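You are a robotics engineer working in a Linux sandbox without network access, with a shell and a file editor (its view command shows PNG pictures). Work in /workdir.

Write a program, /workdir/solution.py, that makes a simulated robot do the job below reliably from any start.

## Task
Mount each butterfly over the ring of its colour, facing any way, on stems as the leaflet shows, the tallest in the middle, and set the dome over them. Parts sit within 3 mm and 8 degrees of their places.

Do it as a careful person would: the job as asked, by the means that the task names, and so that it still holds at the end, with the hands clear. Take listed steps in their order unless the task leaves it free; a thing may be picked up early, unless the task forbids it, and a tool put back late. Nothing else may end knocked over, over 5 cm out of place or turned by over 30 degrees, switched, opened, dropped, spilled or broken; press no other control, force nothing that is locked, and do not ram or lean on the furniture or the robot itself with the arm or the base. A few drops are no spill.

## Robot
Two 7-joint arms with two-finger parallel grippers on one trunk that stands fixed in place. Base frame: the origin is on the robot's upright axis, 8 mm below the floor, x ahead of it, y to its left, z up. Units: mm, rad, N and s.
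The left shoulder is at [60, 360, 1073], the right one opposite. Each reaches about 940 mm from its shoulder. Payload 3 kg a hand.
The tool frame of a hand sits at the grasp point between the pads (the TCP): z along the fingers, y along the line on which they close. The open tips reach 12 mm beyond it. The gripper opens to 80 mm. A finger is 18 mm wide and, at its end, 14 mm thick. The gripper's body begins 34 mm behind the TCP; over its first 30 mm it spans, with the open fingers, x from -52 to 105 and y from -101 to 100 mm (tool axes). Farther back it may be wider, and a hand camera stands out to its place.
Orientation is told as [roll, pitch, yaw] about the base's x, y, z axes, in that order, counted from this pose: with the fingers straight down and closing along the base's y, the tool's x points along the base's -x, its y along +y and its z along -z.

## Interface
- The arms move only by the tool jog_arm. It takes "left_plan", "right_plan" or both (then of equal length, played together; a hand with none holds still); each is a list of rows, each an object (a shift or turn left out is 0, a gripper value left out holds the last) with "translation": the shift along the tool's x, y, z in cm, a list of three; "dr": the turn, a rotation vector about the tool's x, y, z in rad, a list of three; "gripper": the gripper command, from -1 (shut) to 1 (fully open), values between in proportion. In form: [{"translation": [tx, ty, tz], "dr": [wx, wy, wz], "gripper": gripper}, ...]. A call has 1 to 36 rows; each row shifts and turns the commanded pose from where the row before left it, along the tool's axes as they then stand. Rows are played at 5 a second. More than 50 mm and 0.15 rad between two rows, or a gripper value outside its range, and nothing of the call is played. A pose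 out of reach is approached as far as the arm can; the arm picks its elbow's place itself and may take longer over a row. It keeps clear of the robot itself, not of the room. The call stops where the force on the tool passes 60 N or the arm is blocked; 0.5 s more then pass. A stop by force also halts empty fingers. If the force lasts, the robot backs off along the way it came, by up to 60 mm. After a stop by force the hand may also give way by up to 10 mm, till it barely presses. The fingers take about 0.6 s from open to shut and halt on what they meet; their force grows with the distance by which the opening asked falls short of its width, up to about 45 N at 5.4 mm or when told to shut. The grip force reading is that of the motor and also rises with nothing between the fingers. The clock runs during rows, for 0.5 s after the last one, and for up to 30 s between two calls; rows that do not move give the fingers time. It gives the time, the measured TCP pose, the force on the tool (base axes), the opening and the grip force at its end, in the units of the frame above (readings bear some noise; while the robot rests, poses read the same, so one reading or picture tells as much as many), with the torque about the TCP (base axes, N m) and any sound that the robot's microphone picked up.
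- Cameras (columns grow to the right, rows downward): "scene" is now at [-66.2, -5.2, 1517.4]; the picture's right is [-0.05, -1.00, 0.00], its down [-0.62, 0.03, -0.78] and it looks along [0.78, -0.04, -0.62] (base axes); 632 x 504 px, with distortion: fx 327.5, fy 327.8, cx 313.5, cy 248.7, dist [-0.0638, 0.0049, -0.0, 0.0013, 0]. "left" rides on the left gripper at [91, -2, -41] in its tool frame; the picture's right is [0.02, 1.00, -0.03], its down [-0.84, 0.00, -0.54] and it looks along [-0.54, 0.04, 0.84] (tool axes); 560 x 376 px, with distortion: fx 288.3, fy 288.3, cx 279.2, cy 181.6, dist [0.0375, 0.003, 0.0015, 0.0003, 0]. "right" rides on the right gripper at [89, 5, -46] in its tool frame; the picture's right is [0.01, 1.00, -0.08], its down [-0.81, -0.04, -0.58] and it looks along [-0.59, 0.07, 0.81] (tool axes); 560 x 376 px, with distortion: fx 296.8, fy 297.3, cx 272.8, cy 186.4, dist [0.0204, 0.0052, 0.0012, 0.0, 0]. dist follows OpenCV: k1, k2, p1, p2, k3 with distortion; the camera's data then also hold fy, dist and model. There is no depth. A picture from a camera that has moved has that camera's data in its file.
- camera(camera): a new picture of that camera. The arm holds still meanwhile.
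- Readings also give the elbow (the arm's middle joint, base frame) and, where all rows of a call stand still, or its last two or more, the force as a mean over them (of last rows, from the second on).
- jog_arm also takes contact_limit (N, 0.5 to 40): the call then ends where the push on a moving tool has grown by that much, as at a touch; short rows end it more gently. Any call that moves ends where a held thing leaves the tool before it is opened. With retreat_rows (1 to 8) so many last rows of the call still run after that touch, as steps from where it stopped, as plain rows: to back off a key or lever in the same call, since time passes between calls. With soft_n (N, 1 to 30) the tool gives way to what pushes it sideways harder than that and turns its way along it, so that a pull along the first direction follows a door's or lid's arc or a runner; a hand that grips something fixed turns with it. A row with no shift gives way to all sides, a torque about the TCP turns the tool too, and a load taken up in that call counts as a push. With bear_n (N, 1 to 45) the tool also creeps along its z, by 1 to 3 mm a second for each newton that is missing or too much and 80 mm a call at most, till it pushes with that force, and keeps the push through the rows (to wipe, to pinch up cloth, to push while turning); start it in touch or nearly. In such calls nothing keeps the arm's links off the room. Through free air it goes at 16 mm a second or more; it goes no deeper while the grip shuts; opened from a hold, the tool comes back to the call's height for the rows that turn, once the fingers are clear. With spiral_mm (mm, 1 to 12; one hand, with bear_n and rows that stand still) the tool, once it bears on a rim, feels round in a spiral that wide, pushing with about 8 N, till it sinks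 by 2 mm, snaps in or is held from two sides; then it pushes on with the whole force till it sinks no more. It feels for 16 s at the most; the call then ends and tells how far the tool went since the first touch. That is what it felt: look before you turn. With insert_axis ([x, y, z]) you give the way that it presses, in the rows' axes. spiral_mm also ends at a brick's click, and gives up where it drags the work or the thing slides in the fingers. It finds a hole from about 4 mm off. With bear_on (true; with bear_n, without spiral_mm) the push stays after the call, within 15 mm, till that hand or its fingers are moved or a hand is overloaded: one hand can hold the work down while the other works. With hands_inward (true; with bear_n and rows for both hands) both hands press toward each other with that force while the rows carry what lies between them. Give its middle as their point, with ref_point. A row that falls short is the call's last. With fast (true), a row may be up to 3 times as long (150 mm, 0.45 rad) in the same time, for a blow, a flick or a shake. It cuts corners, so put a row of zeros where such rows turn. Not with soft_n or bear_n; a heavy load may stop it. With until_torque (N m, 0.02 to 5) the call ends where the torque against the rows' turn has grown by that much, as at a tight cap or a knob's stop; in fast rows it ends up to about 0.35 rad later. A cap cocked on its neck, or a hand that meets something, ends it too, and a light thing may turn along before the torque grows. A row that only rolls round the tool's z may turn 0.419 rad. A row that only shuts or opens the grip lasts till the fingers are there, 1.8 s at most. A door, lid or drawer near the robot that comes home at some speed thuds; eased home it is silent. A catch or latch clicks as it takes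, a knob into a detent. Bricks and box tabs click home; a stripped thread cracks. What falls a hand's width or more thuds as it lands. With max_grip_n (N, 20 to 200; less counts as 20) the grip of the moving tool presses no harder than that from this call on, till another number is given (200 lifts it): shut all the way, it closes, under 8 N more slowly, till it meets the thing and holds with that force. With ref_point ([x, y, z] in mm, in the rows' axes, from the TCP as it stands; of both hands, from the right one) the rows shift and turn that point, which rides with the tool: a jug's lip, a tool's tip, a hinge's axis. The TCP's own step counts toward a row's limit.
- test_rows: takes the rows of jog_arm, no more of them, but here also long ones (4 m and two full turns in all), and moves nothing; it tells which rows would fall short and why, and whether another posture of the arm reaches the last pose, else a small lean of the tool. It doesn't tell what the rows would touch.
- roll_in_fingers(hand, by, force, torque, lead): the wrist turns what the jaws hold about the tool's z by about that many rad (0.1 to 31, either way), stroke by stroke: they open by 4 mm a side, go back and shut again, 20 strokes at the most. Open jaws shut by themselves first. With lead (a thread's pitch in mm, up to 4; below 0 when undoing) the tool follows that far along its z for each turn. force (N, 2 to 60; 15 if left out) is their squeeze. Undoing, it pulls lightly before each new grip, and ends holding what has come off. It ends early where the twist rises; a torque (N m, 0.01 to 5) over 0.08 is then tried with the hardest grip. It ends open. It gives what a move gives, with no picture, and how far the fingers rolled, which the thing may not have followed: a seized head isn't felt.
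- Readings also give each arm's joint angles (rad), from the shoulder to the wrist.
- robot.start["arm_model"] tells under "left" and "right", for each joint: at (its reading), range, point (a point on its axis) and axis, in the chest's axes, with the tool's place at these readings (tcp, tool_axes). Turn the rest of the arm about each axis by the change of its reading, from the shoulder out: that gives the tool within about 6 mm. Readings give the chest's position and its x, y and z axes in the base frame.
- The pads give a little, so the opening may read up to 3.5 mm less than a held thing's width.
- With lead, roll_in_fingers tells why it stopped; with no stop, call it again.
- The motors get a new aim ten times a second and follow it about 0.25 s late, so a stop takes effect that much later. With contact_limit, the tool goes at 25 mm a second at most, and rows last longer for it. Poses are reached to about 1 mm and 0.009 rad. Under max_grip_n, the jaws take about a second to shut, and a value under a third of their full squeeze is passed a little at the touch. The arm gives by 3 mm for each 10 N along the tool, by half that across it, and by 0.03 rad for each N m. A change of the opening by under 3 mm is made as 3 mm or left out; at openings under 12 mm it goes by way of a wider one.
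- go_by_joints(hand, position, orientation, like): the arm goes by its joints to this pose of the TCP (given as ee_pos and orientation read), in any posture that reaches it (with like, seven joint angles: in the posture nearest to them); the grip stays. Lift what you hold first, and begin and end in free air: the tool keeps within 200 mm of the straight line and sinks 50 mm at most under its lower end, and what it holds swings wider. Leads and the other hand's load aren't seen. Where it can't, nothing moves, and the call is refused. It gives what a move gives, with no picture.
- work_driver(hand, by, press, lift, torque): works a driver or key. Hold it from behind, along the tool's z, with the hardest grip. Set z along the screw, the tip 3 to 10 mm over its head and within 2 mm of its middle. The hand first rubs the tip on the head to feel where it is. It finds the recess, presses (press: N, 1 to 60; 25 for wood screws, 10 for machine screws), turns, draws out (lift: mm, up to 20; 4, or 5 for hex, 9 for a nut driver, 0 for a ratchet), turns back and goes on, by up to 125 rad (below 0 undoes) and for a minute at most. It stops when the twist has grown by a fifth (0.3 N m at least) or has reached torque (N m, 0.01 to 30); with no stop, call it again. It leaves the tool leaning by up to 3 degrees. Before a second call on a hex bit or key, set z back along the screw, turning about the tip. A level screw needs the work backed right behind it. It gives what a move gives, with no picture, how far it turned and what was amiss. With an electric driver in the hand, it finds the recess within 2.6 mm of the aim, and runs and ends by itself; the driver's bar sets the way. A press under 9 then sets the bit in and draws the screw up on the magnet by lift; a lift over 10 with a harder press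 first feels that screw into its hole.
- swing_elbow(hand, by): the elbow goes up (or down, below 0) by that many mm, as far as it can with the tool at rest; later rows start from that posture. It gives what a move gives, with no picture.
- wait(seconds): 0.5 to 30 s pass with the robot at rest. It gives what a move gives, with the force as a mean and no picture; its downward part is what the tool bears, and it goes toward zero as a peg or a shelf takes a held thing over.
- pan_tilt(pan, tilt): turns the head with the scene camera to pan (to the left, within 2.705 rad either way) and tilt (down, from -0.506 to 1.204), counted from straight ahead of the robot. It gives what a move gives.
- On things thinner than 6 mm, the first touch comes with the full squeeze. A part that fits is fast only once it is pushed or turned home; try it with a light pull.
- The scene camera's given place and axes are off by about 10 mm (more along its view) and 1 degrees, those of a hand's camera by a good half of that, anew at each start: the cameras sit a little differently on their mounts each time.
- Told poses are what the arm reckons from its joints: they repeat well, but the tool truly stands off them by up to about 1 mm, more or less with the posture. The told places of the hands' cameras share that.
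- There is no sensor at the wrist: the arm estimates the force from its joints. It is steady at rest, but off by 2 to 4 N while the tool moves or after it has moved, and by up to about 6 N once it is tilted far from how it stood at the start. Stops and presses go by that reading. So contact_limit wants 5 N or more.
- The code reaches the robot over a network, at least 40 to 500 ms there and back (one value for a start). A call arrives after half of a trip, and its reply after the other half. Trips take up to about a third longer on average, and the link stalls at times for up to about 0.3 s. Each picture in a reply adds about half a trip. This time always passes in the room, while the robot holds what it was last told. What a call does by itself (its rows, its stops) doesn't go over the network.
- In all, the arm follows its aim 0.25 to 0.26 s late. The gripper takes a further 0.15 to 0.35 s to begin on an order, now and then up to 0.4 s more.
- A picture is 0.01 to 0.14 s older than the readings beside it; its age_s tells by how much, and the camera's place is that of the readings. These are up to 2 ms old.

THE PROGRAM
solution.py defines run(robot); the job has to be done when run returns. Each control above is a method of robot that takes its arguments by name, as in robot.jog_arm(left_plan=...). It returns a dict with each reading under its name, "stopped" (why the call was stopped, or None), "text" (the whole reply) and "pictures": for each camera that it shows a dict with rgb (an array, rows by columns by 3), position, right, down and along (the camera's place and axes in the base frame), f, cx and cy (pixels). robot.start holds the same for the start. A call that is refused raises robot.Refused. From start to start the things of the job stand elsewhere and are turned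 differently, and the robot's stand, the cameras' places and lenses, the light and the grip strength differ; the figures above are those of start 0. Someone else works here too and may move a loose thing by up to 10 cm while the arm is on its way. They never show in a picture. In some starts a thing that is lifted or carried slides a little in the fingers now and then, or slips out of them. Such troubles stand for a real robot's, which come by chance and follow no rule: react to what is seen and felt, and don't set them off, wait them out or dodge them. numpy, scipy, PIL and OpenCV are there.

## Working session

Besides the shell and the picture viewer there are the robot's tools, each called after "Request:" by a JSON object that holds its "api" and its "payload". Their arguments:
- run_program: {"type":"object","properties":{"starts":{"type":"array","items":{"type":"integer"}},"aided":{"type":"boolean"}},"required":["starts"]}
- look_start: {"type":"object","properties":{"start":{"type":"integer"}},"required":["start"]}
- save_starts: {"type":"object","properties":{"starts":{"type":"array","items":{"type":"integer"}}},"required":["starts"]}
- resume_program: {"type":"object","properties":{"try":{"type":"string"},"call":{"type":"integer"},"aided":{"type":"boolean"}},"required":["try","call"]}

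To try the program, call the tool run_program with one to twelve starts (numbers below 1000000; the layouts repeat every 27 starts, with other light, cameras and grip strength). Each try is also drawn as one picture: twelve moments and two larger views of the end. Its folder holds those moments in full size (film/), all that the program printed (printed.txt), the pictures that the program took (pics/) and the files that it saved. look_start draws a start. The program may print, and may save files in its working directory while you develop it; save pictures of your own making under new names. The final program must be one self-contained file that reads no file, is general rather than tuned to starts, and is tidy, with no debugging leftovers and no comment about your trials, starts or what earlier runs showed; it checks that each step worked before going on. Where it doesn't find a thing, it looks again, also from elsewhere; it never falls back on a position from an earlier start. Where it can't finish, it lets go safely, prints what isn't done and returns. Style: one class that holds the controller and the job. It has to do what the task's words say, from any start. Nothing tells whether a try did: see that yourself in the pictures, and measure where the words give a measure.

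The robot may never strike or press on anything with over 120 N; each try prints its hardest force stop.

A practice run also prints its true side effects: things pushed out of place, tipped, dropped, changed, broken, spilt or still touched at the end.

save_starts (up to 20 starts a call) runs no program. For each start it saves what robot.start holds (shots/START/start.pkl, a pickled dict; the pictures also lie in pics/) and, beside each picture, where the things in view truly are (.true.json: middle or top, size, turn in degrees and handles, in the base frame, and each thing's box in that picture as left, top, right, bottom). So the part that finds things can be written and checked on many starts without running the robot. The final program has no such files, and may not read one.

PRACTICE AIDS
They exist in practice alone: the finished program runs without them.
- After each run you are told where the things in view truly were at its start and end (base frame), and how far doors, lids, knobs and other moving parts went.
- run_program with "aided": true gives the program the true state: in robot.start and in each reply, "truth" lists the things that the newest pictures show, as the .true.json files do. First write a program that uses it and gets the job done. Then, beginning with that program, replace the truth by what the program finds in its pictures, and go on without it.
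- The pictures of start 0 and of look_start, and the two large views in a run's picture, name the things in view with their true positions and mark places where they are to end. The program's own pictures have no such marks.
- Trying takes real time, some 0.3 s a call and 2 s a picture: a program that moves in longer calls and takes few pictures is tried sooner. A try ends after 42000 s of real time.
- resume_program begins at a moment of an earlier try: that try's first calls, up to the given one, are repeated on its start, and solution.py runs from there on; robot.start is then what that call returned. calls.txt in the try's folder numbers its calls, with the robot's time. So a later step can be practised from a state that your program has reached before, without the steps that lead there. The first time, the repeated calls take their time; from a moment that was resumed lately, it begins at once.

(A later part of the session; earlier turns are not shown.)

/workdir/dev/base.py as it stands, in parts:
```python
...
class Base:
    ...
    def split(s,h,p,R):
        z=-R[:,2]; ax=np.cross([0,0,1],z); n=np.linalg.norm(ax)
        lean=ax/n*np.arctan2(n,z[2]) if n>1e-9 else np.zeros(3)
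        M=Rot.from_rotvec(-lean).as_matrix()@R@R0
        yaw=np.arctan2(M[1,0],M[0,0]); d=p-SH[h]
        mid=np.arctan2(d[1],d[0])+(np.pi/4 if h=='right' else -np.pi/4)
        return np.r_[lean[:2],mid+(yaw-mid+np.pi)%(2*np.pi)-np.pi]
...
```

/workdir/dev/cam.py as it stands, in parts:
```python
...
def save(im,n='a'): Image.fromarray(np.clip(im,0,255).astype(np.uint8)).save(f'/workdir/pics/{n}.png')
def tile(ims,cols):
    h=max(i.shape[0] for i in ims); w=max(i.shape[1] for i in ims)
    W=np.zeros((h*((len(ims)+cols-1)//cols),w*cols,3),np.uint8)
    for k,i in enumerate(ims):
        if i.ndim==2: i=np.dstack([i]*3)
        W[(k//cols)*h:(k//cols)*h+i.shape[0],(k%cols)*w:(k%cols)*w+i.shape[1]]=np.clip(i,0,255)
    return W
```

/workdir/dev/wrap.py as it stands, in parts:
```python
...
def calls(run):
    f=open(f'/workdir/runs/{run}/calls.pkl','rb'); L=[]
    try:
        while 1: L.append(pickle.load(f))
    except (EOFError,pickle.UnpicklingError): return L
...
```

Request:
{"api": "run_program", "payload": {"starts": [23,15,1,27,5,8], "aided": true}}

```text
start 23: the program ran to its end; ended at 852 s after 451 calls; force stops 0; side effects: none; picture: runs/015_start23/film.png
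truly, at the start (base frame, mm): tall brass stem middle [815.0, -278.0, 866.0], turned 55.0 degrees; enamel butterfly middle [764.0, -152.0, 843.0], turned -87.0 degrees; medium brass stem middle [782.0, -353.0, 853.0], turned 92.0 degrees; enamel butterfly middle [739.0, -302.0, 843.0], turned -114.0 degrees; short brass stem middle [717.0, 157.0, 842.0], turned 64.0 degrees; enamel butterfly middle [662.0, -327.0, 843.0], turned -96.0 degrees; medium brass stem middle [829.0, -198.0, 855.0], turned -120.0 degrees; enamel butterfly middle [752.0, -227.0, 843.0], turned -90.0 degrees; short brass stem middle [905.0, -239.0, 819.0], turned -96.0 degrees; enamel butterfly middle [701.0, -103.0, 843.0], turned -109.0 degrees; medium brass stem middle [798.0, -247.0, 853.0], turned 53.0 degrees; enamel butterfly middle [675.0, -252.0, 843.0], turned -94.0 degrees; short brass stem middle [643.0, -128.0, 831.0], turned -35.0 degrees; enamel butterfly middle [688.0, -178.0, 843.0], turned -105.0 degrees; display dome middle [891.0, 319.0, 891.0], turned -11.0 degrees; butterfly plinth middle [791.0, 27.0, 835.0], turned -100.0 degrees
truly, at the end (base frame, mm): tall brass stem middle [791.0, 27.0, 874.0], turned 74.0 degrees; enamel butterfly middle [791.0, 27.0, 917.0], turned -140.0 degrees; medium brass stem middle [783.0, -20.0, 863.0], turned 122.0 degrees; enamel butterfly middle [783.0, -20.0, 895.0], turned -121.0 degrees; short brass stem middle [828.0, -4.0, 852.0], turned 44.0 degrees; enamel butterfly middle [829.0, -4.0, 873.0], turned 170.0 degrees; medium brass stem middle [835.0, 44.0, 863.0], turned -50.0 degrees; enamel butterfly middle [836.0, 44.0, 895.0], turned 0.0 degrees; short brass stem middle [746.0, 11.0, 852.0], turned 110.0 degrees;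 enamel butterfly middle [799.0, 75.0, 873.0], turned -40.0 degrees; medium brass stem middle [754.0, 58.0, 863.0], turned 113.0 degrees; enamel butterfly middle [754.0, 59.0, 895.0], turned -151.0 degrees; enamel butterfly middle [746.0, 10.0, 873.0], turned -160.0 degrees; display dome middle [891.0, 320.0, 891.0], turned -11.0 degrees
truly, parts that move: curling wand switch turns from 0 (shut) to 50 (open) degrees: -0 at the start, -0 to -0 on the way, -0 at the end; wide middle drawer slides from 0 (shut) to 240 (open) mm: 0 at the start, 0 to 0 on the way, 0 at the end; roller drawer slides from 0 (shut) to 240 (open) mm: 0 at the start, 0 to 0 on the way, 0 at the end; hair dryer switch turns from 0 (shut) to 50 (open) degrees: -0 at the start, -0 to -0 on the way, -0 at the end
Trouble: the short part isn't where it was seen
Trouble: the plinth isn't where it was seen
Trouble: the plinth is not to be seen
Trouble: the plinth isn't where it was seen
Trouble: the plinth is not to be seen
Trouble: the plinth isn't where it was seen
Trouble: the plinth is not to be seen
Trouble: the plinth isn't where it was seen
Trouble: the plinth is not to be seen
Trouble: the plinth isn't where it was seen
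Trouble: the plinth is not to be seen
Trouble: the plinth isn't where it was seen
Trouble: the plinth is not to be seen
Not done: ['dome']
real 979 calls 451

start 15: the program ran to its end; ended at 553 s after 272 calls; force stops 0; side effects: none; picture: runs/015_start15/film.png
truly, at the start (base frame, mm): tall brass stem middle [736.0, -86.0, 867.0], turned -167.0 degrees; enamel butterfly middle [690.0, -175.0, 844.0], turned -101.0 degrees; medium brass stem middle [746.0, -219.0, 855.0], turned -16.0 degrees; enamel butterfly middle [612.0, -139.0, 844.0], turned -70.0 degrees; short brass stem middle [772.0, -274.0, 818.0], turned 14.0 degrees; enamel butterfly middle [681.0, -12.0, 844.0], turned -74.0 degrees; medium brass stem middle [760.0, -44.0, 857.0], turned -87.0 degrees; enamel butterfly middle [686.0, -93.0, 844.0], turned -77.0 degrees; short brass stem middle [571.0, -108.0, 843.0], turned 7.0 degrees; enamel butterfly middle [602.0, 25.0, 844.0], turned -96.0 degrees; medium brass stem middle [765.0, -132.0, 857.0], turned -87.0 degrees; enamel butterfly middle [616.0, -220.0, 844.0], turned -84.0 degrees; short brass stem middle [680.0, -254.0, 843.0], turned -178.0 degrees; enamel butterfly middle [607.0, -57.0, 844.0], turned -92.0 degrees; display dome middle [621.0, 462.0, 899.0], turned -65.0 degrees; butterfly plinth middle [665.0, 183.0, 836.0], turned -87.0 degrees
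truly, at the end (base frame, mm): tall brass stem middle [665.0, 183.0, 877.0], turned -148.0 degrees; enamel butterfly middle [664.0, 183.0, 924.0], turned -130.0 degrees; medium brass stem middle [668.0, 131.0, 865.0], turned 15.0 degrees; enamel butterfly middle [669.0, 132.0, 900.0], turned -30.0 degrees; short brass stem middle [622.0, 155.0, 853.0], turned 35.0 degrees; enamel butterfly middle [711.0, 159.0, 876.0], turned -30.0 degrees; medium brass stem middle [708.0, 211.0, 865.0], turned -26.0 degrees; enamel butterfly middle [708.0, 211.0, 900.0], turned 20.0 degrees; enamel butterfly middle [662.0, 236.0, 876.0], turned 30.0 degrees; medium brass stem middle [618.0, 207.0, 865.0], turned -16.0 degrees; enamel butterfly middle [618.0, 206.0, 900.0], turned -9.0 degrees; enamel butterfly middle [622.0, 156.0, 876.0], turned 30.0 degrees; display dome middle [665.0, 183.0, 913.0], turned -95.0 degrees
truly, parts that move: curling wand switch turns from 0 (shut) to 50 (open) degrees: -0 at the start, -0 to -0 on the way, -0 at the end; roller drawer slides from 0 (shut) to 240 (open) mm: 33.1 at the start, 33.1 to 33.1 on the way, 33.1 at the end
Trouble: the short stem of the orange ring isn't seen in its place
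Not done: []
real 641 calls 272

start 1: the program ran to its end; ended at 354 s after 161 calls; force stops 0; side effects: dome stem4 is still touched; picture: runs/015_start1/film.png
truly, at the start (base frame, mm): tall brass stem middle [785.0, 275.0, 874.0], turned -74.0 degrees; enamel butterfly middle [787.0, -42.0, 851.0], turned -87.0 degrees; medium brass stem middle [823.0, -261.0, 864.0], turned -100.0 degrees; enamel butterfly middle [772.0, -120.0, 851.0], turned -97.0 degrees; short brass stem middle [881.0, -226.0, 838.0], turned 46.0 degrees; enamel butterfly middle [676.0, -226.0, 851.0], turned -96.0 degrees; medium brass stem middle [855.0, -91.0, 864.0], turned -15.0 degrees; enamel butterfly middle [720.0, 12.0, 851.0], turned -114.0 degrees; short brass stem middle [750.0, -288.0, 838.0], turned 47.0 degrees; enamel butterfly middle [758.0, -200.0, 851.0], turned -115.0 degrees; medium brass stem middle [847.0, -133.0, 864.0], turned -38.0 degrees; enamel butterfly middle [690.0, -146.0, 851.0], turned -102.0 degrees; short brass stem middle [839.0, -176.0, 852.0], turned 59.0 degrees; enamel butterfly middle [705.0, -67.0, 851.0], turned -105.0 degrees; display dome middle [850.0, 462.0, 905.0], turned -46.0 degrees; butterfly plinth middle [817.0, 149.0, 843.0], turned -100.0 degrees
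truly, at the end (base frame, mm): tall brass stem middle [818.0, 149.0, 884.0], turned -84.0 degrees; enamel butterfly middle [787.0, -42.0, 851.0], turned -87.0 degrees; medium brass stem middle [809.0, 99.0, 872.0], turned -41.0 degrees; enamel butterfly middle [772.0, -120.0, 851.0], turned -97.0 degrees; short brass stem middle [881.0, -226.0, 838.0], turned 46.0 degrees; enamel butterfly middle [676.0, -226.0, 851.0], turned -96.0 degrees; medium brass stem middle [779.0, 182.0, 872.0], turned 65.0 degrees; enamel butterfly middle [720.0, 12.0, 851.0], turned -114.0 degrees; short brass stem middle [292.0, -601.0, 1160.0], turned 37.0 degrees; enamel butterfly middle [758.0, -200.0, 851.0], turned -115.0 degrees; medium brass stem middle [866.0, 166.0, 872.0], turned 13.0 degrees; enamel butterfly middle [690.0, -146.0, 851.0], turned -102.0 degrees; enamel butterfly middle [705.0, -67.0, 851.0], turned -105.0 degrees; display dome middle [850.0, 462.0, 905.0], turned -46.0 degrees
truly, parts that move: curling wand switch turns from 0 (shut) to 50 (open) degrees: -0 at the start, -0 to -0 on the way, -0 at the end; wide middle drawer slides from 0 (shut) to 240 (open) mm: 0 at the start, 0 to 0 on the way, 0 at the end; roller drawer slides from 0 (shut) to 240 (open) mm: 0 at the start, 0 to 0 on the way, 0 at the end
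Trouble: the short part doesn't get down to the tray
Trouble: the short part doesn't get down to the tray
Trouble: the short part doesn't get down to the tray
Trouble: the short part doesn't get down to the tray
Trouble: the short part doesn't get down to the tray
Trouble: the short part doesn't get down to the tray
Trouble: the short part doesn't get down to the tray
Trouble: the short part doesn't get down to the tray
Trouble: the short part doesn't get down to the tray
Trouble: the short part doesn't get down to the tray
Trouble: the short part doesn't get down to the tray
Trouble: the short part doesn't get down to the tray
Trouble: the short part doesn't get down to the tray
Not done: ['short stem of the yellow ring', 'short stem of the white ring', 'yellow butterfly', 'white butterfly', 'orange butterfly', 'green butterfly', 'red butterfly', 'purple butterfly', 'blue butterfly', 'dome']
real 425 calls 161

start 27: the program ran to its end; ended at 550 s after 286 calls; force stops 0; side effects: none; picture: runs/015_start27/film.png
truly, at the start (base frame, mm): tall brass stem middle [842.0, -231.0, 882.0], turned 95.0 degrees; enamel butterfly middle [770.0, -218.0, 859.0], turned -91.0 degrees; medium brass stem middle [808.0, -378.0, 869.0], turned 175.0 degrees; enamel butterfly middle [691.0, -242.0, 859.0], turned -94.0 degrees; short brass stem middle [672.0, -72.0, 847.0], turned 117.0 degrees; enamel butterfly middle [721.0, -90.0, 859.0], turned -105.0 degrees; medium brass stem middle [850.0, -190.0, 871.0], turned -5.0 degrees; enamel butterfly middle [755.0, -294.0, 859.0], turned -111.0 degrees; short brass stem middle [868.0, -367.0, 847.0], turned -119.0 degrees; enamel butterfly middle [785.0, -142.0, 859.0], turned -89.0 degrees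; medium brass stem middle [785.0, -99.0, 869.0], turned -72.0 degrees; enamel butterfly middle [706.0, -166.0, 859.0], turned -107.0 degrees; short brass stem middle [834.0, -272.0, 860.0], turned -80.0 degrees; enamel butterfly middle [677.0, -318.0, 859.0], turned -97.0 degrees; display dome middle [831.0, 367.0, 907.0], turned 88.0 degrees; butterfly plinth middle [816.0, 40.0, 851.0], turned -101.0 degrees
truly, at the end (base frame, mm): tall brass stem middle [816.0, 41.0, 890.0], turned 95.0 degrees; enamel butterfly middle [816.0, 41.0, 934.0], turned -140.0 degrees; medium brass stem middle [808.0, -7.0, 879.0], turned -156.0 degrees; enamel butterfly middle [807.0, -7.0, 911.0], turned -130.0 degrees; short brass stem middle [853.0, 8.0, 867.0], turned 99.0 degrees; enamel butterfly middle [852.0, 8.0, 889.0], turned 61.0 degrees; medium brass stem middle [780.0, 73.0, 879.0], turned 75.0 degrees; enamel butterfly middle [862.0, 57.0, 911.0], turned -159.0 degrees; short brass stem middle [826.0, 89.0, 867.0], turned -98.0 degrees; enamel butterfly middle [826.0, 90.0, 889.0], turned 90.0 degrees; medium brass stem middle [863.0, 57.0, 879.0], turned -52.0 degrees; enamel butterfly middle [780.0, 74.0, 911.0], turned -150.0 degrees; short brass stem middle [770.0, 25.0, 867.0], turned -76.0 degrees; enamel butterfly middle [770.0, 25.0, 889.0], turned -160.0 degrees; display dome middle [817.0, 40.0, 923.0], turned 48.0 degrees
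truly, parts that move: curling wand switch turns from 0 (shut) to 50 (open) degrees: -0 at the start, -0 to -0 on the way, -0 at the end; roller drawer slides from 0 (shut) to 240 (open) mm: 0 at the start, 0 to 0 on the way, 0 at the end; wide middle drawer slides from 0 (shut) to 240 (open) mm: 37.7 at the start, 37.7 to 37.7 on the way, 37.7 at the end
Not done: []
real 642 calls 286

start 5: the program ran to its end; ended at 1099 s after 531 calls; force stops 0; side effects: none; picture: runs/015_start5/film.png
truly, at the start (base frame, mm): tall brass stem middle [823.0, -185.0, 871.0], turned -75.0 degrees; enamel butterfly middle [742.0, -213.0, 847.0], turned -92.0 degrees; medium brass stem middle [771.0, -347.0, 857.0], turned -82.0 degrees; enamel butterfly middle [662.0, -236.0, 847.0], turned -95.0 degrees; short brass stem middle [852.0, -191.0, 846.0], turned 113.0 degrees; enamel butterfly middle [646.0, -313.0, 847.0], turned -98.0 degrees; medium brass stem middle [815.0, -226.0, 859.0], turned -41.0 degrees; enamel butterfly middle [758.0, -136.0, 847.0], turned -89.0 degrees; short brass stem middle [758.0, -402.0, 834.0], turned -50.0 degrees; enamel butterfly middle [678.0, -159.0, 847.0], turned -108.0 degrees; medium brass stem middle [806.0, -268.0, 859.0], turned 123.0 degrees; enamel butterfly middle [726.0, -290.0, 847.0], turned -117.0 degrees; short brass stem middle [845.0, -274.0, 834.0], turned -123.0 degrees; enamel butterfly middle [693.0, -82.0, 847.0], turned -110.0 degrees; display dome middle [881.0, 344.0, 899.0], turned 24.0 degrees; butterfly plinth middle [791.0, 50.0, 839.0], turned -102.0 degrees
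truly, at the end (base frame, mm): tall brass stem middle [791.0, 49.0, 878.0], turned -74.0 degrees; enamel butterfly middle [742.0, -213.0, 847.0], turned -92.0 degrees; medium brass stem middle [782.0, 1.0, 867.0], turned -52.0 degrees; enamel butterfly middle [684.0, -31.0, 839.0], turned -140.0 degrees; enamel butterfly middle [829.0, 17.0, 877.0], turned 140.0 degrees; medium brass stem middle [754.0, 83.0, 867.0], turned -45.0 degrees; enamel butterfly middle [758.0, -136.0, 847.0], turned -89.0 degrees; short brass stem middle [801.0, 99.0, 855.0], turned 90.0 degrees; enamel butterfly middle [801.0, 99.0, 877.0], turned -90.0 degrees; medium brass stem middle [839.0, 66.0, 867.0], turned 113.0 degrees; enamel butterfly middle [726.0, -290.0, 847.0], turned -117.0 degrees; enamel butterfly middle [744.0, 34.0, 877.0], turned 21.0 degrees; display dome middle [881.0, 344.0, 899.0], turned 24.0 degrees
truly, parts that move: curling wand switch turns from 0 (shut) to 50 (open) degrees: -0 at the start, -0 to -0 on the way, -0 at the end; roller drawer slides from 0 (shut) to 240 (open) mm: 0 at the start, 0 to 0 on the way, 0 at the end; wide middle drawer slides from 0 (shut) to 240 (open) mm: 0 at the start, 0 to 0 on the way, 0 at the end
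Trouble: the red butterfly doesn't go home
Trouble: the red butterfly doesn't go home
Trouble: the red butterfly doesn't go home
Trouble: the fingers can't get down to the medium part
Trouble: the medium part isn't where it was seen
Trouble: the short stem of the yellow ring can't be reached
Trouble: the short stem of the yellow ring can't be reached
Trouble: the short stem of the yellow ring can't be reached
Trouble: the short stem of the yellow ring can't be reached
Trouble: the short stem of the yellow ring can't be reached
Trouble: the short stem of the yellow ring can't be reached
Trouble: the short stem of the yellow ring can't be reached
Trouble: the short stem of the yellow ring can't be reached
Not done: ['short stem of the yellow ring', 'short stem of the white ring', 'short stem of the orange ring', 'green butterfly', 'red butterfly', 'purple butterfly', 'blue butterfly', 'dome']
real 1375 calls 531

start 8: the program ran to its end; ended at 433 s after 260 calls; force stops 0; side effects: none; picture: runs/015_start8/film.png
truly, at the start (base frame, mm): tall brass stem middle [738.0, -159.0, 869.0], turned -93.0 degrees; enamel butterfly middle [663.0, -156.0, 844.0], turned -83.0 degrees; medium brass stem middle [709.0, -279.0, 855.0], turned -82.0 degrees; enamel butterfly middle [589.0, -111.0, 844.0], turned -98.0 degrees; short brass stem middle [532.0, -209.0, 832.0], turned 96.0 degrees; enamel butterfly middle [594.0, -31.0, 844.0], turned -101.0 degrees; medium brass stem middle [741.0, -116.0, 857.0], turned -93.0 degrees; enamel butterfly middle [667.0, -76.0, 844.0], turned -80.0 degrees; short brass stem middle [547.0, -172.0, 843.0], turned -176.0 degrees; enamel butterfly middle [658.0, -236.0, 844.0], turned -108.0 degrees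; medium brass stem middle [736.0, -202.0, 857.0], turned -93.0 degrees; enamel butterfly middle [581.0, -272.0, 844.0], turned -90.0 degrees; short brass stem middle [687.0, -299.0, 843.0], turned -158.0 degrees; enamel butterfly middle [585.0, -192.0, 844.0], turned -86.0 degrees; display dome middle [648.0, 407.0, 898.0], turned -83.0 degrees; rose face cloth middle [643.0, -550.0, 815.0], its own corners [[746.0, -691.0, 815.0], [784.0, -455.0, 815.0], [546.0, -414.0, 815.0], [507.0, -650.0, 815.0]], 100% lying open
truly, at the end (base frame, mm): tall brass stem middle [674.0, 118.0, 877.0], turned -73.0 degrees; enamel butterfly middle [674.0, 118.0, 923.0], turned -110.0 degrees; medium brass stem middle [671.0, 66.0, 865.0], turned -63.0 degrees; enamel butterfly middle [671.0, 66.0, 899.0], turned -40.0 degrees; enamel butterfly middle [717.0, 89.0, 876.0], turned -29.0 degrees; medium brass stem middle [631.0, 145.0, 865.0], turned -113.0 degrees; enamel butterfly middle [720.0, 141.0, 899.0], turned 10.0 degrees; enamel butterfly middle [676.0, 169.0, 876.0], turned -130.0 degrees; medium brass stem middle [719.0, 140.0, 865.0], turned -93.0 degrees; enamel butterfly middle [631.0, 145.0, 899.0], turned -160.0 degrees; enamel butterfly middle [629.0, 94.0, 876.0], turned -150.0 degrees; display dome middle [672.0, 118.0, 912.0], turned -103.0 degrees
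truly, parts that move: curling wand switch turns from 0 (shut) to 50 (open) degrees: -0 at the start, -0 to -0 on the way, -0 at the end; roller drawer slides from 0 (shut) to 240 (open) mm: 0 at the start, 0 to 0 on the way, 0 at the end; wide middle drawer slides from 0 (shut) to 240 (open) mm: 0 at the start, 0 to 0 on the way, 0 at the end
Not done: []
real 519 calls 260
```

```bash
cd /workdir/runs; f(){ cut -c1-130 015_start$1/trace.txt | grep -m$3 -B$4 -- "$2"; echo; }; f 23 '!! close_in' 1 5;  cut -c1-130 015_start23/trace.txt | grep -m1 -A19 'TAKE dome' | grep -v "inhand\|slide"; echo; f 1 '!! set_down' 1 7; f 15 '!! mount' 1 4;  cut -c1-110 015_start5/trace.txt | grep -v "play\|slide"| grep -m2 -A12 'TAKE butterfly red' | tail -14; grep -h "TRUE" 015*/trace.txt | sed 's/.*axes) \[//; s/\] tilt//' | awk '{if ($1>2||$1<-2||$2>1.5||$2<-1.5||$3>4||$3<-0.5||$4>2) print NR": "$0}' | tr '\n' ';'
```

```text
[111 203]   DONE short stem of the white ring
[111 203] TAKE short  right  cost 1.8 [(-15, 10), (-15, 20)] [ 157.1 -249.6  -33.1]
[114 214]   slide short 17 [-4.  1.  0.]
[116 216]   fit short 0.22 [51, 52] d [-0.7  0.2  1.2] [0. 0. 0.]
[116 216]   FORGET short [ 152.  -249.2  -31.9]
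[116 216] !! close_in RuntimeError("the short part isn't where it was seen")

[254 472] TAKE dome  left  cost 0.6 [(-20, 11), (-25, -20)] [ 47.8 307.2 -24.2]
[258 478]   fit dome 0.54 [151, 179] d [-0.4  0.3  1.6] [-0.  -0.5  0. ]
[260 482]   held w 23.5
[263 486]   TRUE-est (tool axes) [-0.  -0.1  1.8] tilt 0
[263 486]   fit dome 0.48 [151] d [-0.1 -0.5 -0. ] [-0.3 -0.1 -0.1]
[263 486]   fit plinth 0.17 [1] d [-0.5 -0.3 -0.1] [0. 0. 0.]
[263 486] !! mount RuntimeError("the plinth isn't where it was seen")
[266 493]   lower True [ 1.3  0.3 -0.5] [0.7, 0.1, 0.4]
[280 520] !! survey RuntimeError('the plinth is not to be seen')
[288 536] TAKE dome  left  cost 0.6 [(-20, 11), (-25, -20)] [ 47.7 306.8 -23.1]
[292 542]   fit dome 0.56 [155, 177] d [-0.4 -0.1  1.3] [-0.1 -0.5 -0. ]
[294 547]   held w 23.5

[115 252]   DONE short stem of the orange ring
[115 252] TAKE short  right RELAY cost 5.3 [(-5, 10), (-5, 30)] [  12.5 -430.4  -21. ]
[117 263]   slide short 35 [0. 0. 0.]
[119 265]   fit short 0.60 [61, 63] d [0.2 0.2 0. ] [0. 0. 0.]
[121 270]   held w 10.9
[124 278]   play right [-1.2  0.  -8.8 -0.   0.1  0. ] stopped in row 7 (right hand): the force on the tool changed by as much as 
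[124 278]   lower False [0.4 0.2 7.4] [1.5, -1.1, -0.3]
[124 278] !! set_down RuntimeError("the short part doesn't get down to the tray")

[140 300]   slide plinth 107 [0. 0. 0.]
[140 300]   fit plinth 0.97 [183] d [ 0.  -0.  -0.1] [ 0.  0. -0.]
[140 300]   slide short -0 [ 1.  1. 11.]
[140 300]   FORGET short [-42.1 -24.   10.5]
[140 300] !! mount RuntimeError("the short stem of the orange ring isn't seen in its place")

--
[290 494] TAKE butterfly red right  cost 0.2 [(-10, 40), (-10, 50)] [-89.2 -99.7 -22.3]
[294 502]   fit butterfly 0.88 [82, 82] d [-0.6 -0.1  0.9] [0.  0.  0.3]
[296 506]   held w 32.0
[299 508]   TRUE-est (tool axes) [-0.3  0.2  0.7] tilt 0
[299 508]   fit butterfly 0.48 [63] d [ 0.1 -0.3 -0.2] [-0.  0.  0.]
[299 508]   inhand [ 0.1 -0.3  0.2] [-0.  0.  0.] 32.0
[299 508]   fit plinth 0.93 [187] d [-0.2  1.1 -0.3] [ 0.   0.  -0.1]
[301 510]   lower False [-29.4 -12.2  55.2] [-2.5, 2.2, 2.9]
[303 511]   TRUE-est (tool axes) [-0.2  0.6  1.7] tilt 0
[303 511]   fit butterfly 0.51 [64] d [-0.1  0.  -0.1] [-0.1  0.1  0. ]
[303 511]   inhand [0.1 0.1 0.1] [-0.1  0.1  0. ] 32.0
[303 511]   fit plinth 0.94 [189] d [-1.  -0.   0.2] [0. 0. 0.]
[305 513]   lower False [-28.6 -13.   54.2] [-1.7, -0.2, 2.4]
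3:  2.1 -1.4  0.6 1;5: -0.3 -1.2 -1.1 0;49:  1.2  0.5 -1.  1;79: -0.7 -0.4  4.1 1;83:  0.3  0.4 -4.4 0;91: 1.1 0.1 5.4 0;92:  0.5 -0.4  4.8 0;94: 1.3 0.7 1.  3;
```

```bash
cd /workdir/dev; cat > t28.py <<'E'
from off import *
L=wrap.calls('015_start5')
for n in (297,298,300,301):
    r=L[n][2]; print(n,len(L[n][1].get('right_plan',[])),r['right_ee_pos'],r['right_orientation'],r['right_joint angles'],r['stopped'],[l[:200] for l in r['text'].split('\n') if not l.startswith(('left','right','clock','chest','head'))])
print(L[0]['arm_model']['right']['range'])
ims=[list(L[299][2]['pictures'].values())[0]['rgb']]
L=wrap.calls('015_start1'); ims+=[list(L[n][2]['pictures'].values())[0]['rgb'] for n in (119,)]
for n in (120,121,122,123,124,125,126,127):
    r=L[n][2]; print(n,r['right_ee_pos'],r['right_width'],[(t['centre'],t['tilt']) for t in r['truth'] or [] if 'short' in t['name']])
L=wrap.calls('015_start15'); ims+=[list(L[n][2]['pictures'].values())[0]['rgb'] for n in (140,)]
L=wrap.calls('015_start23'); ims+=[list(L[n][2]['pictures'].values())[0]['rgb'] for n in (116,263)]
ims+=[[list(c[2]['pictures'].values())[0]['rgb'] for c in L[268:281] if c[0]=='camera'][1][:376,:560]]
save(tile([cv2.resize(i,None,fx=.8,fy=.8,interpolation=cv2.INTER_AREA) for i in ims],3))
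E
python t28.py; cd ../runs; grep -n "TRUE.*\(-4.4\|5.4\|4.8\)\]" 015*/trace.txt | cut -c1-100; head -c 900 015_start23/trace.txt | grep "detect 3"
```

```text
297 8 [749.3, -10.8, 966.3] [0.0, -0.175, 0.82] [2.855, -1.429, -1.552, 1.223, -1.466, 1.463, 0.122] None []
298 4 [749.4, -11.0, 966.5] [0.0, -0.176, 0.82] [2.855, -1.429, -1.55, 1.223, -1.466, 1.463, 0.122] None []
300 4 [751.5, -11.9, 965.5] [0.0, -0.176, 0.82] [2.857, -1.431, -1.552, 1.216, -1.466, 1.461, 0.119] None []
301 27 [751.5, -12.0, 965.7] [0.0, -0.176, 0.82] [2.857, -1.431, -1.552, 1.216, -1.466, 1.461, 0.119] None []
[[-2.86234, 2.86234], [-1.72788, 1.72788], [-2.86234, 2.86234], [0.10472, 3.03687], [-2.86234, 2.86234], [-0.57596, 3.12414], [-3.64774, 2.07694]]
120 [749.5, -286.6, 851.3] 23.8 [([881.0, -226.0, 838.0], 0), ([750.0, -288.0, 838.0], 0)]
121 [749.5, -286.6, 851.3] 10.9 [([881.0, -226.0, 838.0], 0), ([749.0, -288.0, 838.0], 1)]
122 [707.6, 76.5, 912.4] 10.7 [([881.0, -226.0, 838.0], 0), ([708.0, 76.0, 892.0], 1)]
123 [709.5, 75.9, 875.4] 10.7 [([881.0, -226.0, 838.0], 0), ([710.0, 75.0, 855.0], 1)]
124 [709.9, 76.6, 870.3] 10.7 [([881.0, -226.0, 838.0], 0), ([710.0, 76.0, 850.0], 1)]
125 [709.2, 76.2, 913.1] 10.7 [([881.0, -226.0, 838.0], 0), ([710.0, 75.0, 892.0], 1)]
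126 [709.6, 76.8, 875.3] 10.7 [([881.0, -226.0, 838.0], 0), ([710.0, 76.0, 854.0], 1)]
127 [709.7, 76.1, 871.4] 10.7 [([881.0, -226.0, 838.0], 0), ([710.0, 75.0, 850.0], 2)]
015_start8/trace.txt:39:[63 112]   TRUE-est (tool axes) [ 0.3  0.4 -4.4] tilt 0
015_start8/trace.txt:138:[159 270]   TRUE-est (tool axes) [1.1 0.1 5.4] tilt 0
015_start8/trace.txt:152:[173 290]   TRUE-est (tool axes) [ 0.5 -0.4  4.8] tilt 0
[26 56] detect 3 short 11 (False,) t[78, -307, -8]:233 m[58, -389, -9]:221 m[55, -278, -10]:200 m[79, -223, -8]:184 s[-98, 119, -7]:156 s[-122, -184, -19]:100 s[157, -251, -33]:76
```

View /workdir/pics/a.png

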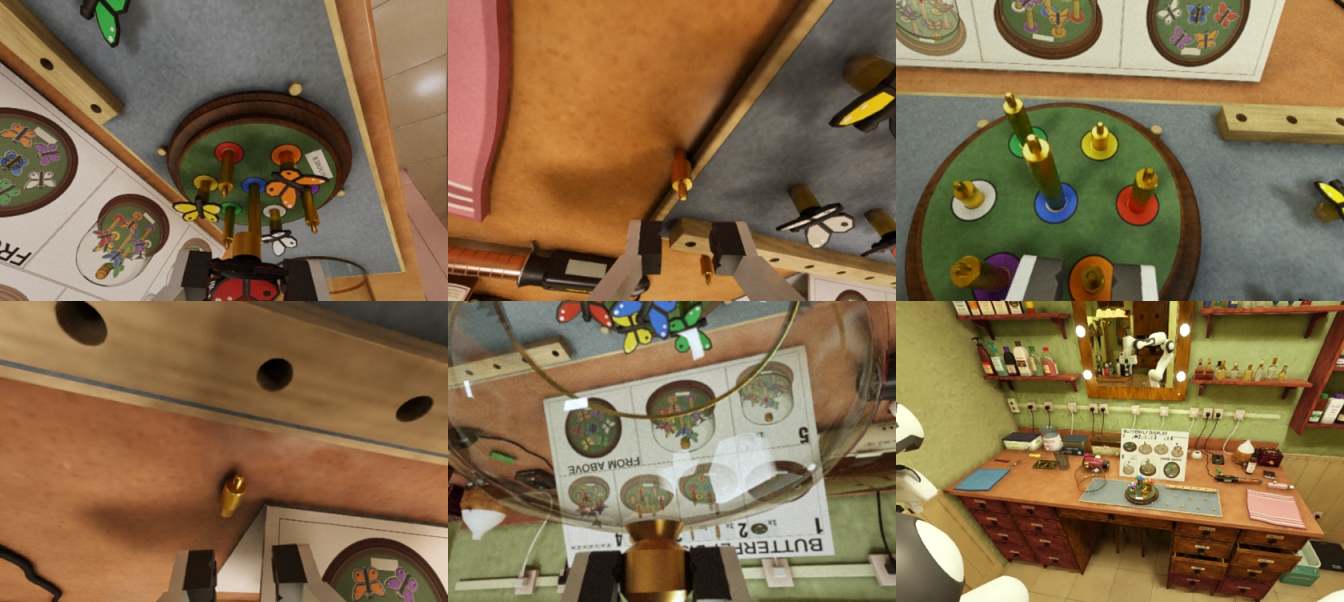

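```bash
cd /workdir/dev; cat > t29.py <<'E'
import wrap,glob,numpy as np,sys
np.set_printoptions(precision=2)
for f in sorted(glob.glob('/workdir/runs/'+sys.argv[1])):
    L=wrap.calls(f.split('/')[-1]); R=[(n,c[2]) for n,c in enumerate(L) if n and not isinstance(c[2],str) and 'left_elbow' in c[2]]; o=f[-10:]
    for h in ('left','right'):
        q=np.array([r[h+'_joint angles'] for n,r in R]); e=np.array([r[h+'_elbow'] for n,r in R]); rg=np.array(L[0]['arm_model'][h]['range']); m=np.minimum(q-rg[:,0],rg[:,1]-q).min(0)
        o+=f" | q1 {q[:,0].min():.1f} {q[:,0].max():.1f} q3 {q[:,2].min():.1f} {q[:,2].max():.1f} elb {e[:,2].min():.0f} lim {np.nonzero(m<.08)[0]+1}"
    print(o)
    if f.endswith('015_start5'):
        last=9
        for n,r in R:
            q=np.array(r['right_joint angles'])
            if abs(q[0]-last)>.45 and 190<n<320: print('   ',n,np.round(r['right_ee_pos']),q,np.round(r['right_elbow'])); last=q[0]
E
python t29.py '01[45]*'; grep -A3 "TRUE.*\(-4.4\|5.4\|4.8\)\]" ../runs/015_start8/trace.txt | grep -v slide | cut -c1-80;  sed -n '35,38p;44,45p' ../runs/015_start8/trace.txt | cut -c1-90
```

```text
014_start3 | q1 -0.6 0.6 q3 -0.5 0.3 elb 1216 lim [] | q1 -0.2 0.9 q3 -0.7 0.1 elb 1157 lim []
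014_start7 | q1 -0.9 0.4 q3 -0.3 0.6 elb 1119 lim [] | q1 -0.1 0.8 q3 -0.6 0.3 elb 1212 lim []
014_start8 | q1 -0.9 1.1 q3 -0.8 0.6 elb 1178 lim [] | q1 -0.4 1.2 q3 -1.1 0.4 elb 1172 lim []
015_start1 | q1 -0.3 0.4 q3 -0.5 0.2 elb 1157 lim [] | q1 -0.9 0.5 q3 -0.5 0.6 elb 1094 lim []
15_start15 | q1 -2.5 0.6 q3 -0.5 2.4 elb 1107 lim [] | q1 -0.3 1.7 q3 -2.6 0.3 elb 1147 lim []
15_start23 | q1 -2.6 0.6 q3 -0.5 2.1 elb 1099 lim [] | q1 -0.3 1.1 q3 -0.9 0.2 elb 1097 lim []
15_start27 | q1 -2.6 0.5 q3 -0.5 2.3 elb 1119 lim [] | q1 -0.2 1.2 q3 -0.9 0.1 elb 1120 lim []
015_start5 | q1 -0.9 0.7 q3 -0.6 0.8 elb 1137 lim [] | q1 -0.3 2.9 q3 -2.1 0.4 elb 1085 lim [1 7]
    191 [682. -31. 851.] [ 0.8   0.78 -0.39  1.55  0.35  0.88  0.29] [ 275. -183. 1243.]
    194 [ 302. -602. 1180.] [ 0.31 -1.02 -0.7   2.38 -0.59  1.65 -0.16] [-150. -483. 1291.]
    210 [ 607. -232.  934.] [ 2.14 -0.6  -1.9   2.18 -0.57  0.79 -0.92] [ 233. -487. 1319.]
    216 [766. -30. 970.] [ 2.85 -1.4  -1.59  1.18 -1.43  1.45  0.1 ] [ 382. -369. 1126.]
    264 [ 299. -599. 1182.] [ 0.79 -1.44 -0.76  2.33 -0.86  2.02  0.2 ] [-115. -617. 1173.]
    281 [ 687. -114. 1056.] [ 2.38 -1.1  -1.56  1.72 -1.12  1.25  0.09] [ 320. -494. 1219.]
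    285 [ 589. -202. 1052.] [ 1.89 -0.93 -1.36  2.23 -1.18  1.12  0.88] [ 212. -565. 1277.]
    291 [647.  11. 924.] [ 2.72 -1.15 -1.82  1.68 -1.24  1.15  0.47] [ 363. -407. 1184.]
015_start8 | q1 0.0 1.1 q3 -0.7 0.1 elb 1177 lim [] | q1 -0.5 1.1 q3 -0.7 0.4 elb 1169 lim []
[63 112]   TRUE-est (tool axes) [ 0.3  0.4 -4.4] tilt 0
[63 112]   fit medium 0.24 [40] d [ 0.3 -0.2  0. ] [ 0. -0.  0.]
[63 112]   inhand [-0.1 -0.3 -0. ] [ 0. -0.  0.] 11.6
--
[159 270]   TRUE-est (tool axes) [1.1 0.1 5.4] tilt 0
[159 270]   fit butterfly 0.71 [69] d [ 0.2 -0.1  0.3] [ 0.1  0.1 -0. ]
[159 270]   inhand [ 0.5 -0.2  3.1] [ 0.1  0.1 -0. ] 32.3
--
[173 290]   TRUE-est (tool axes) [ 0.5 -0.4  4.8] tilt 0
[173 290]   fit butterfly 0.84 [70] d [ 0.2 -0.1  0.3] [ 0.1 -0.1 -0. ]
[173 290]   inhand [ 0.2 -0.2  3.2] [ 0.1 -0.1 -0. ] 32.3
[54 100] TAKE medium  right  cost 0.1 [(0, 60), (0, 40)] [  78.5 -222.4   -8.1]
[56 102]   slide medium 26 [-6. -4.  0.]
[58 103]   fit medium 0.60 [73, 74] d [ 5.2  3.8 -5.5] [ 0.  0. -0.]
[60 108]   held w 11.6
[65 116]   lower True [ 0.7 -0.3 -0.9] [-1.1, 0.4, 0.1]
[68 118]   slide plinth 146 [0. 0. 0.]
```

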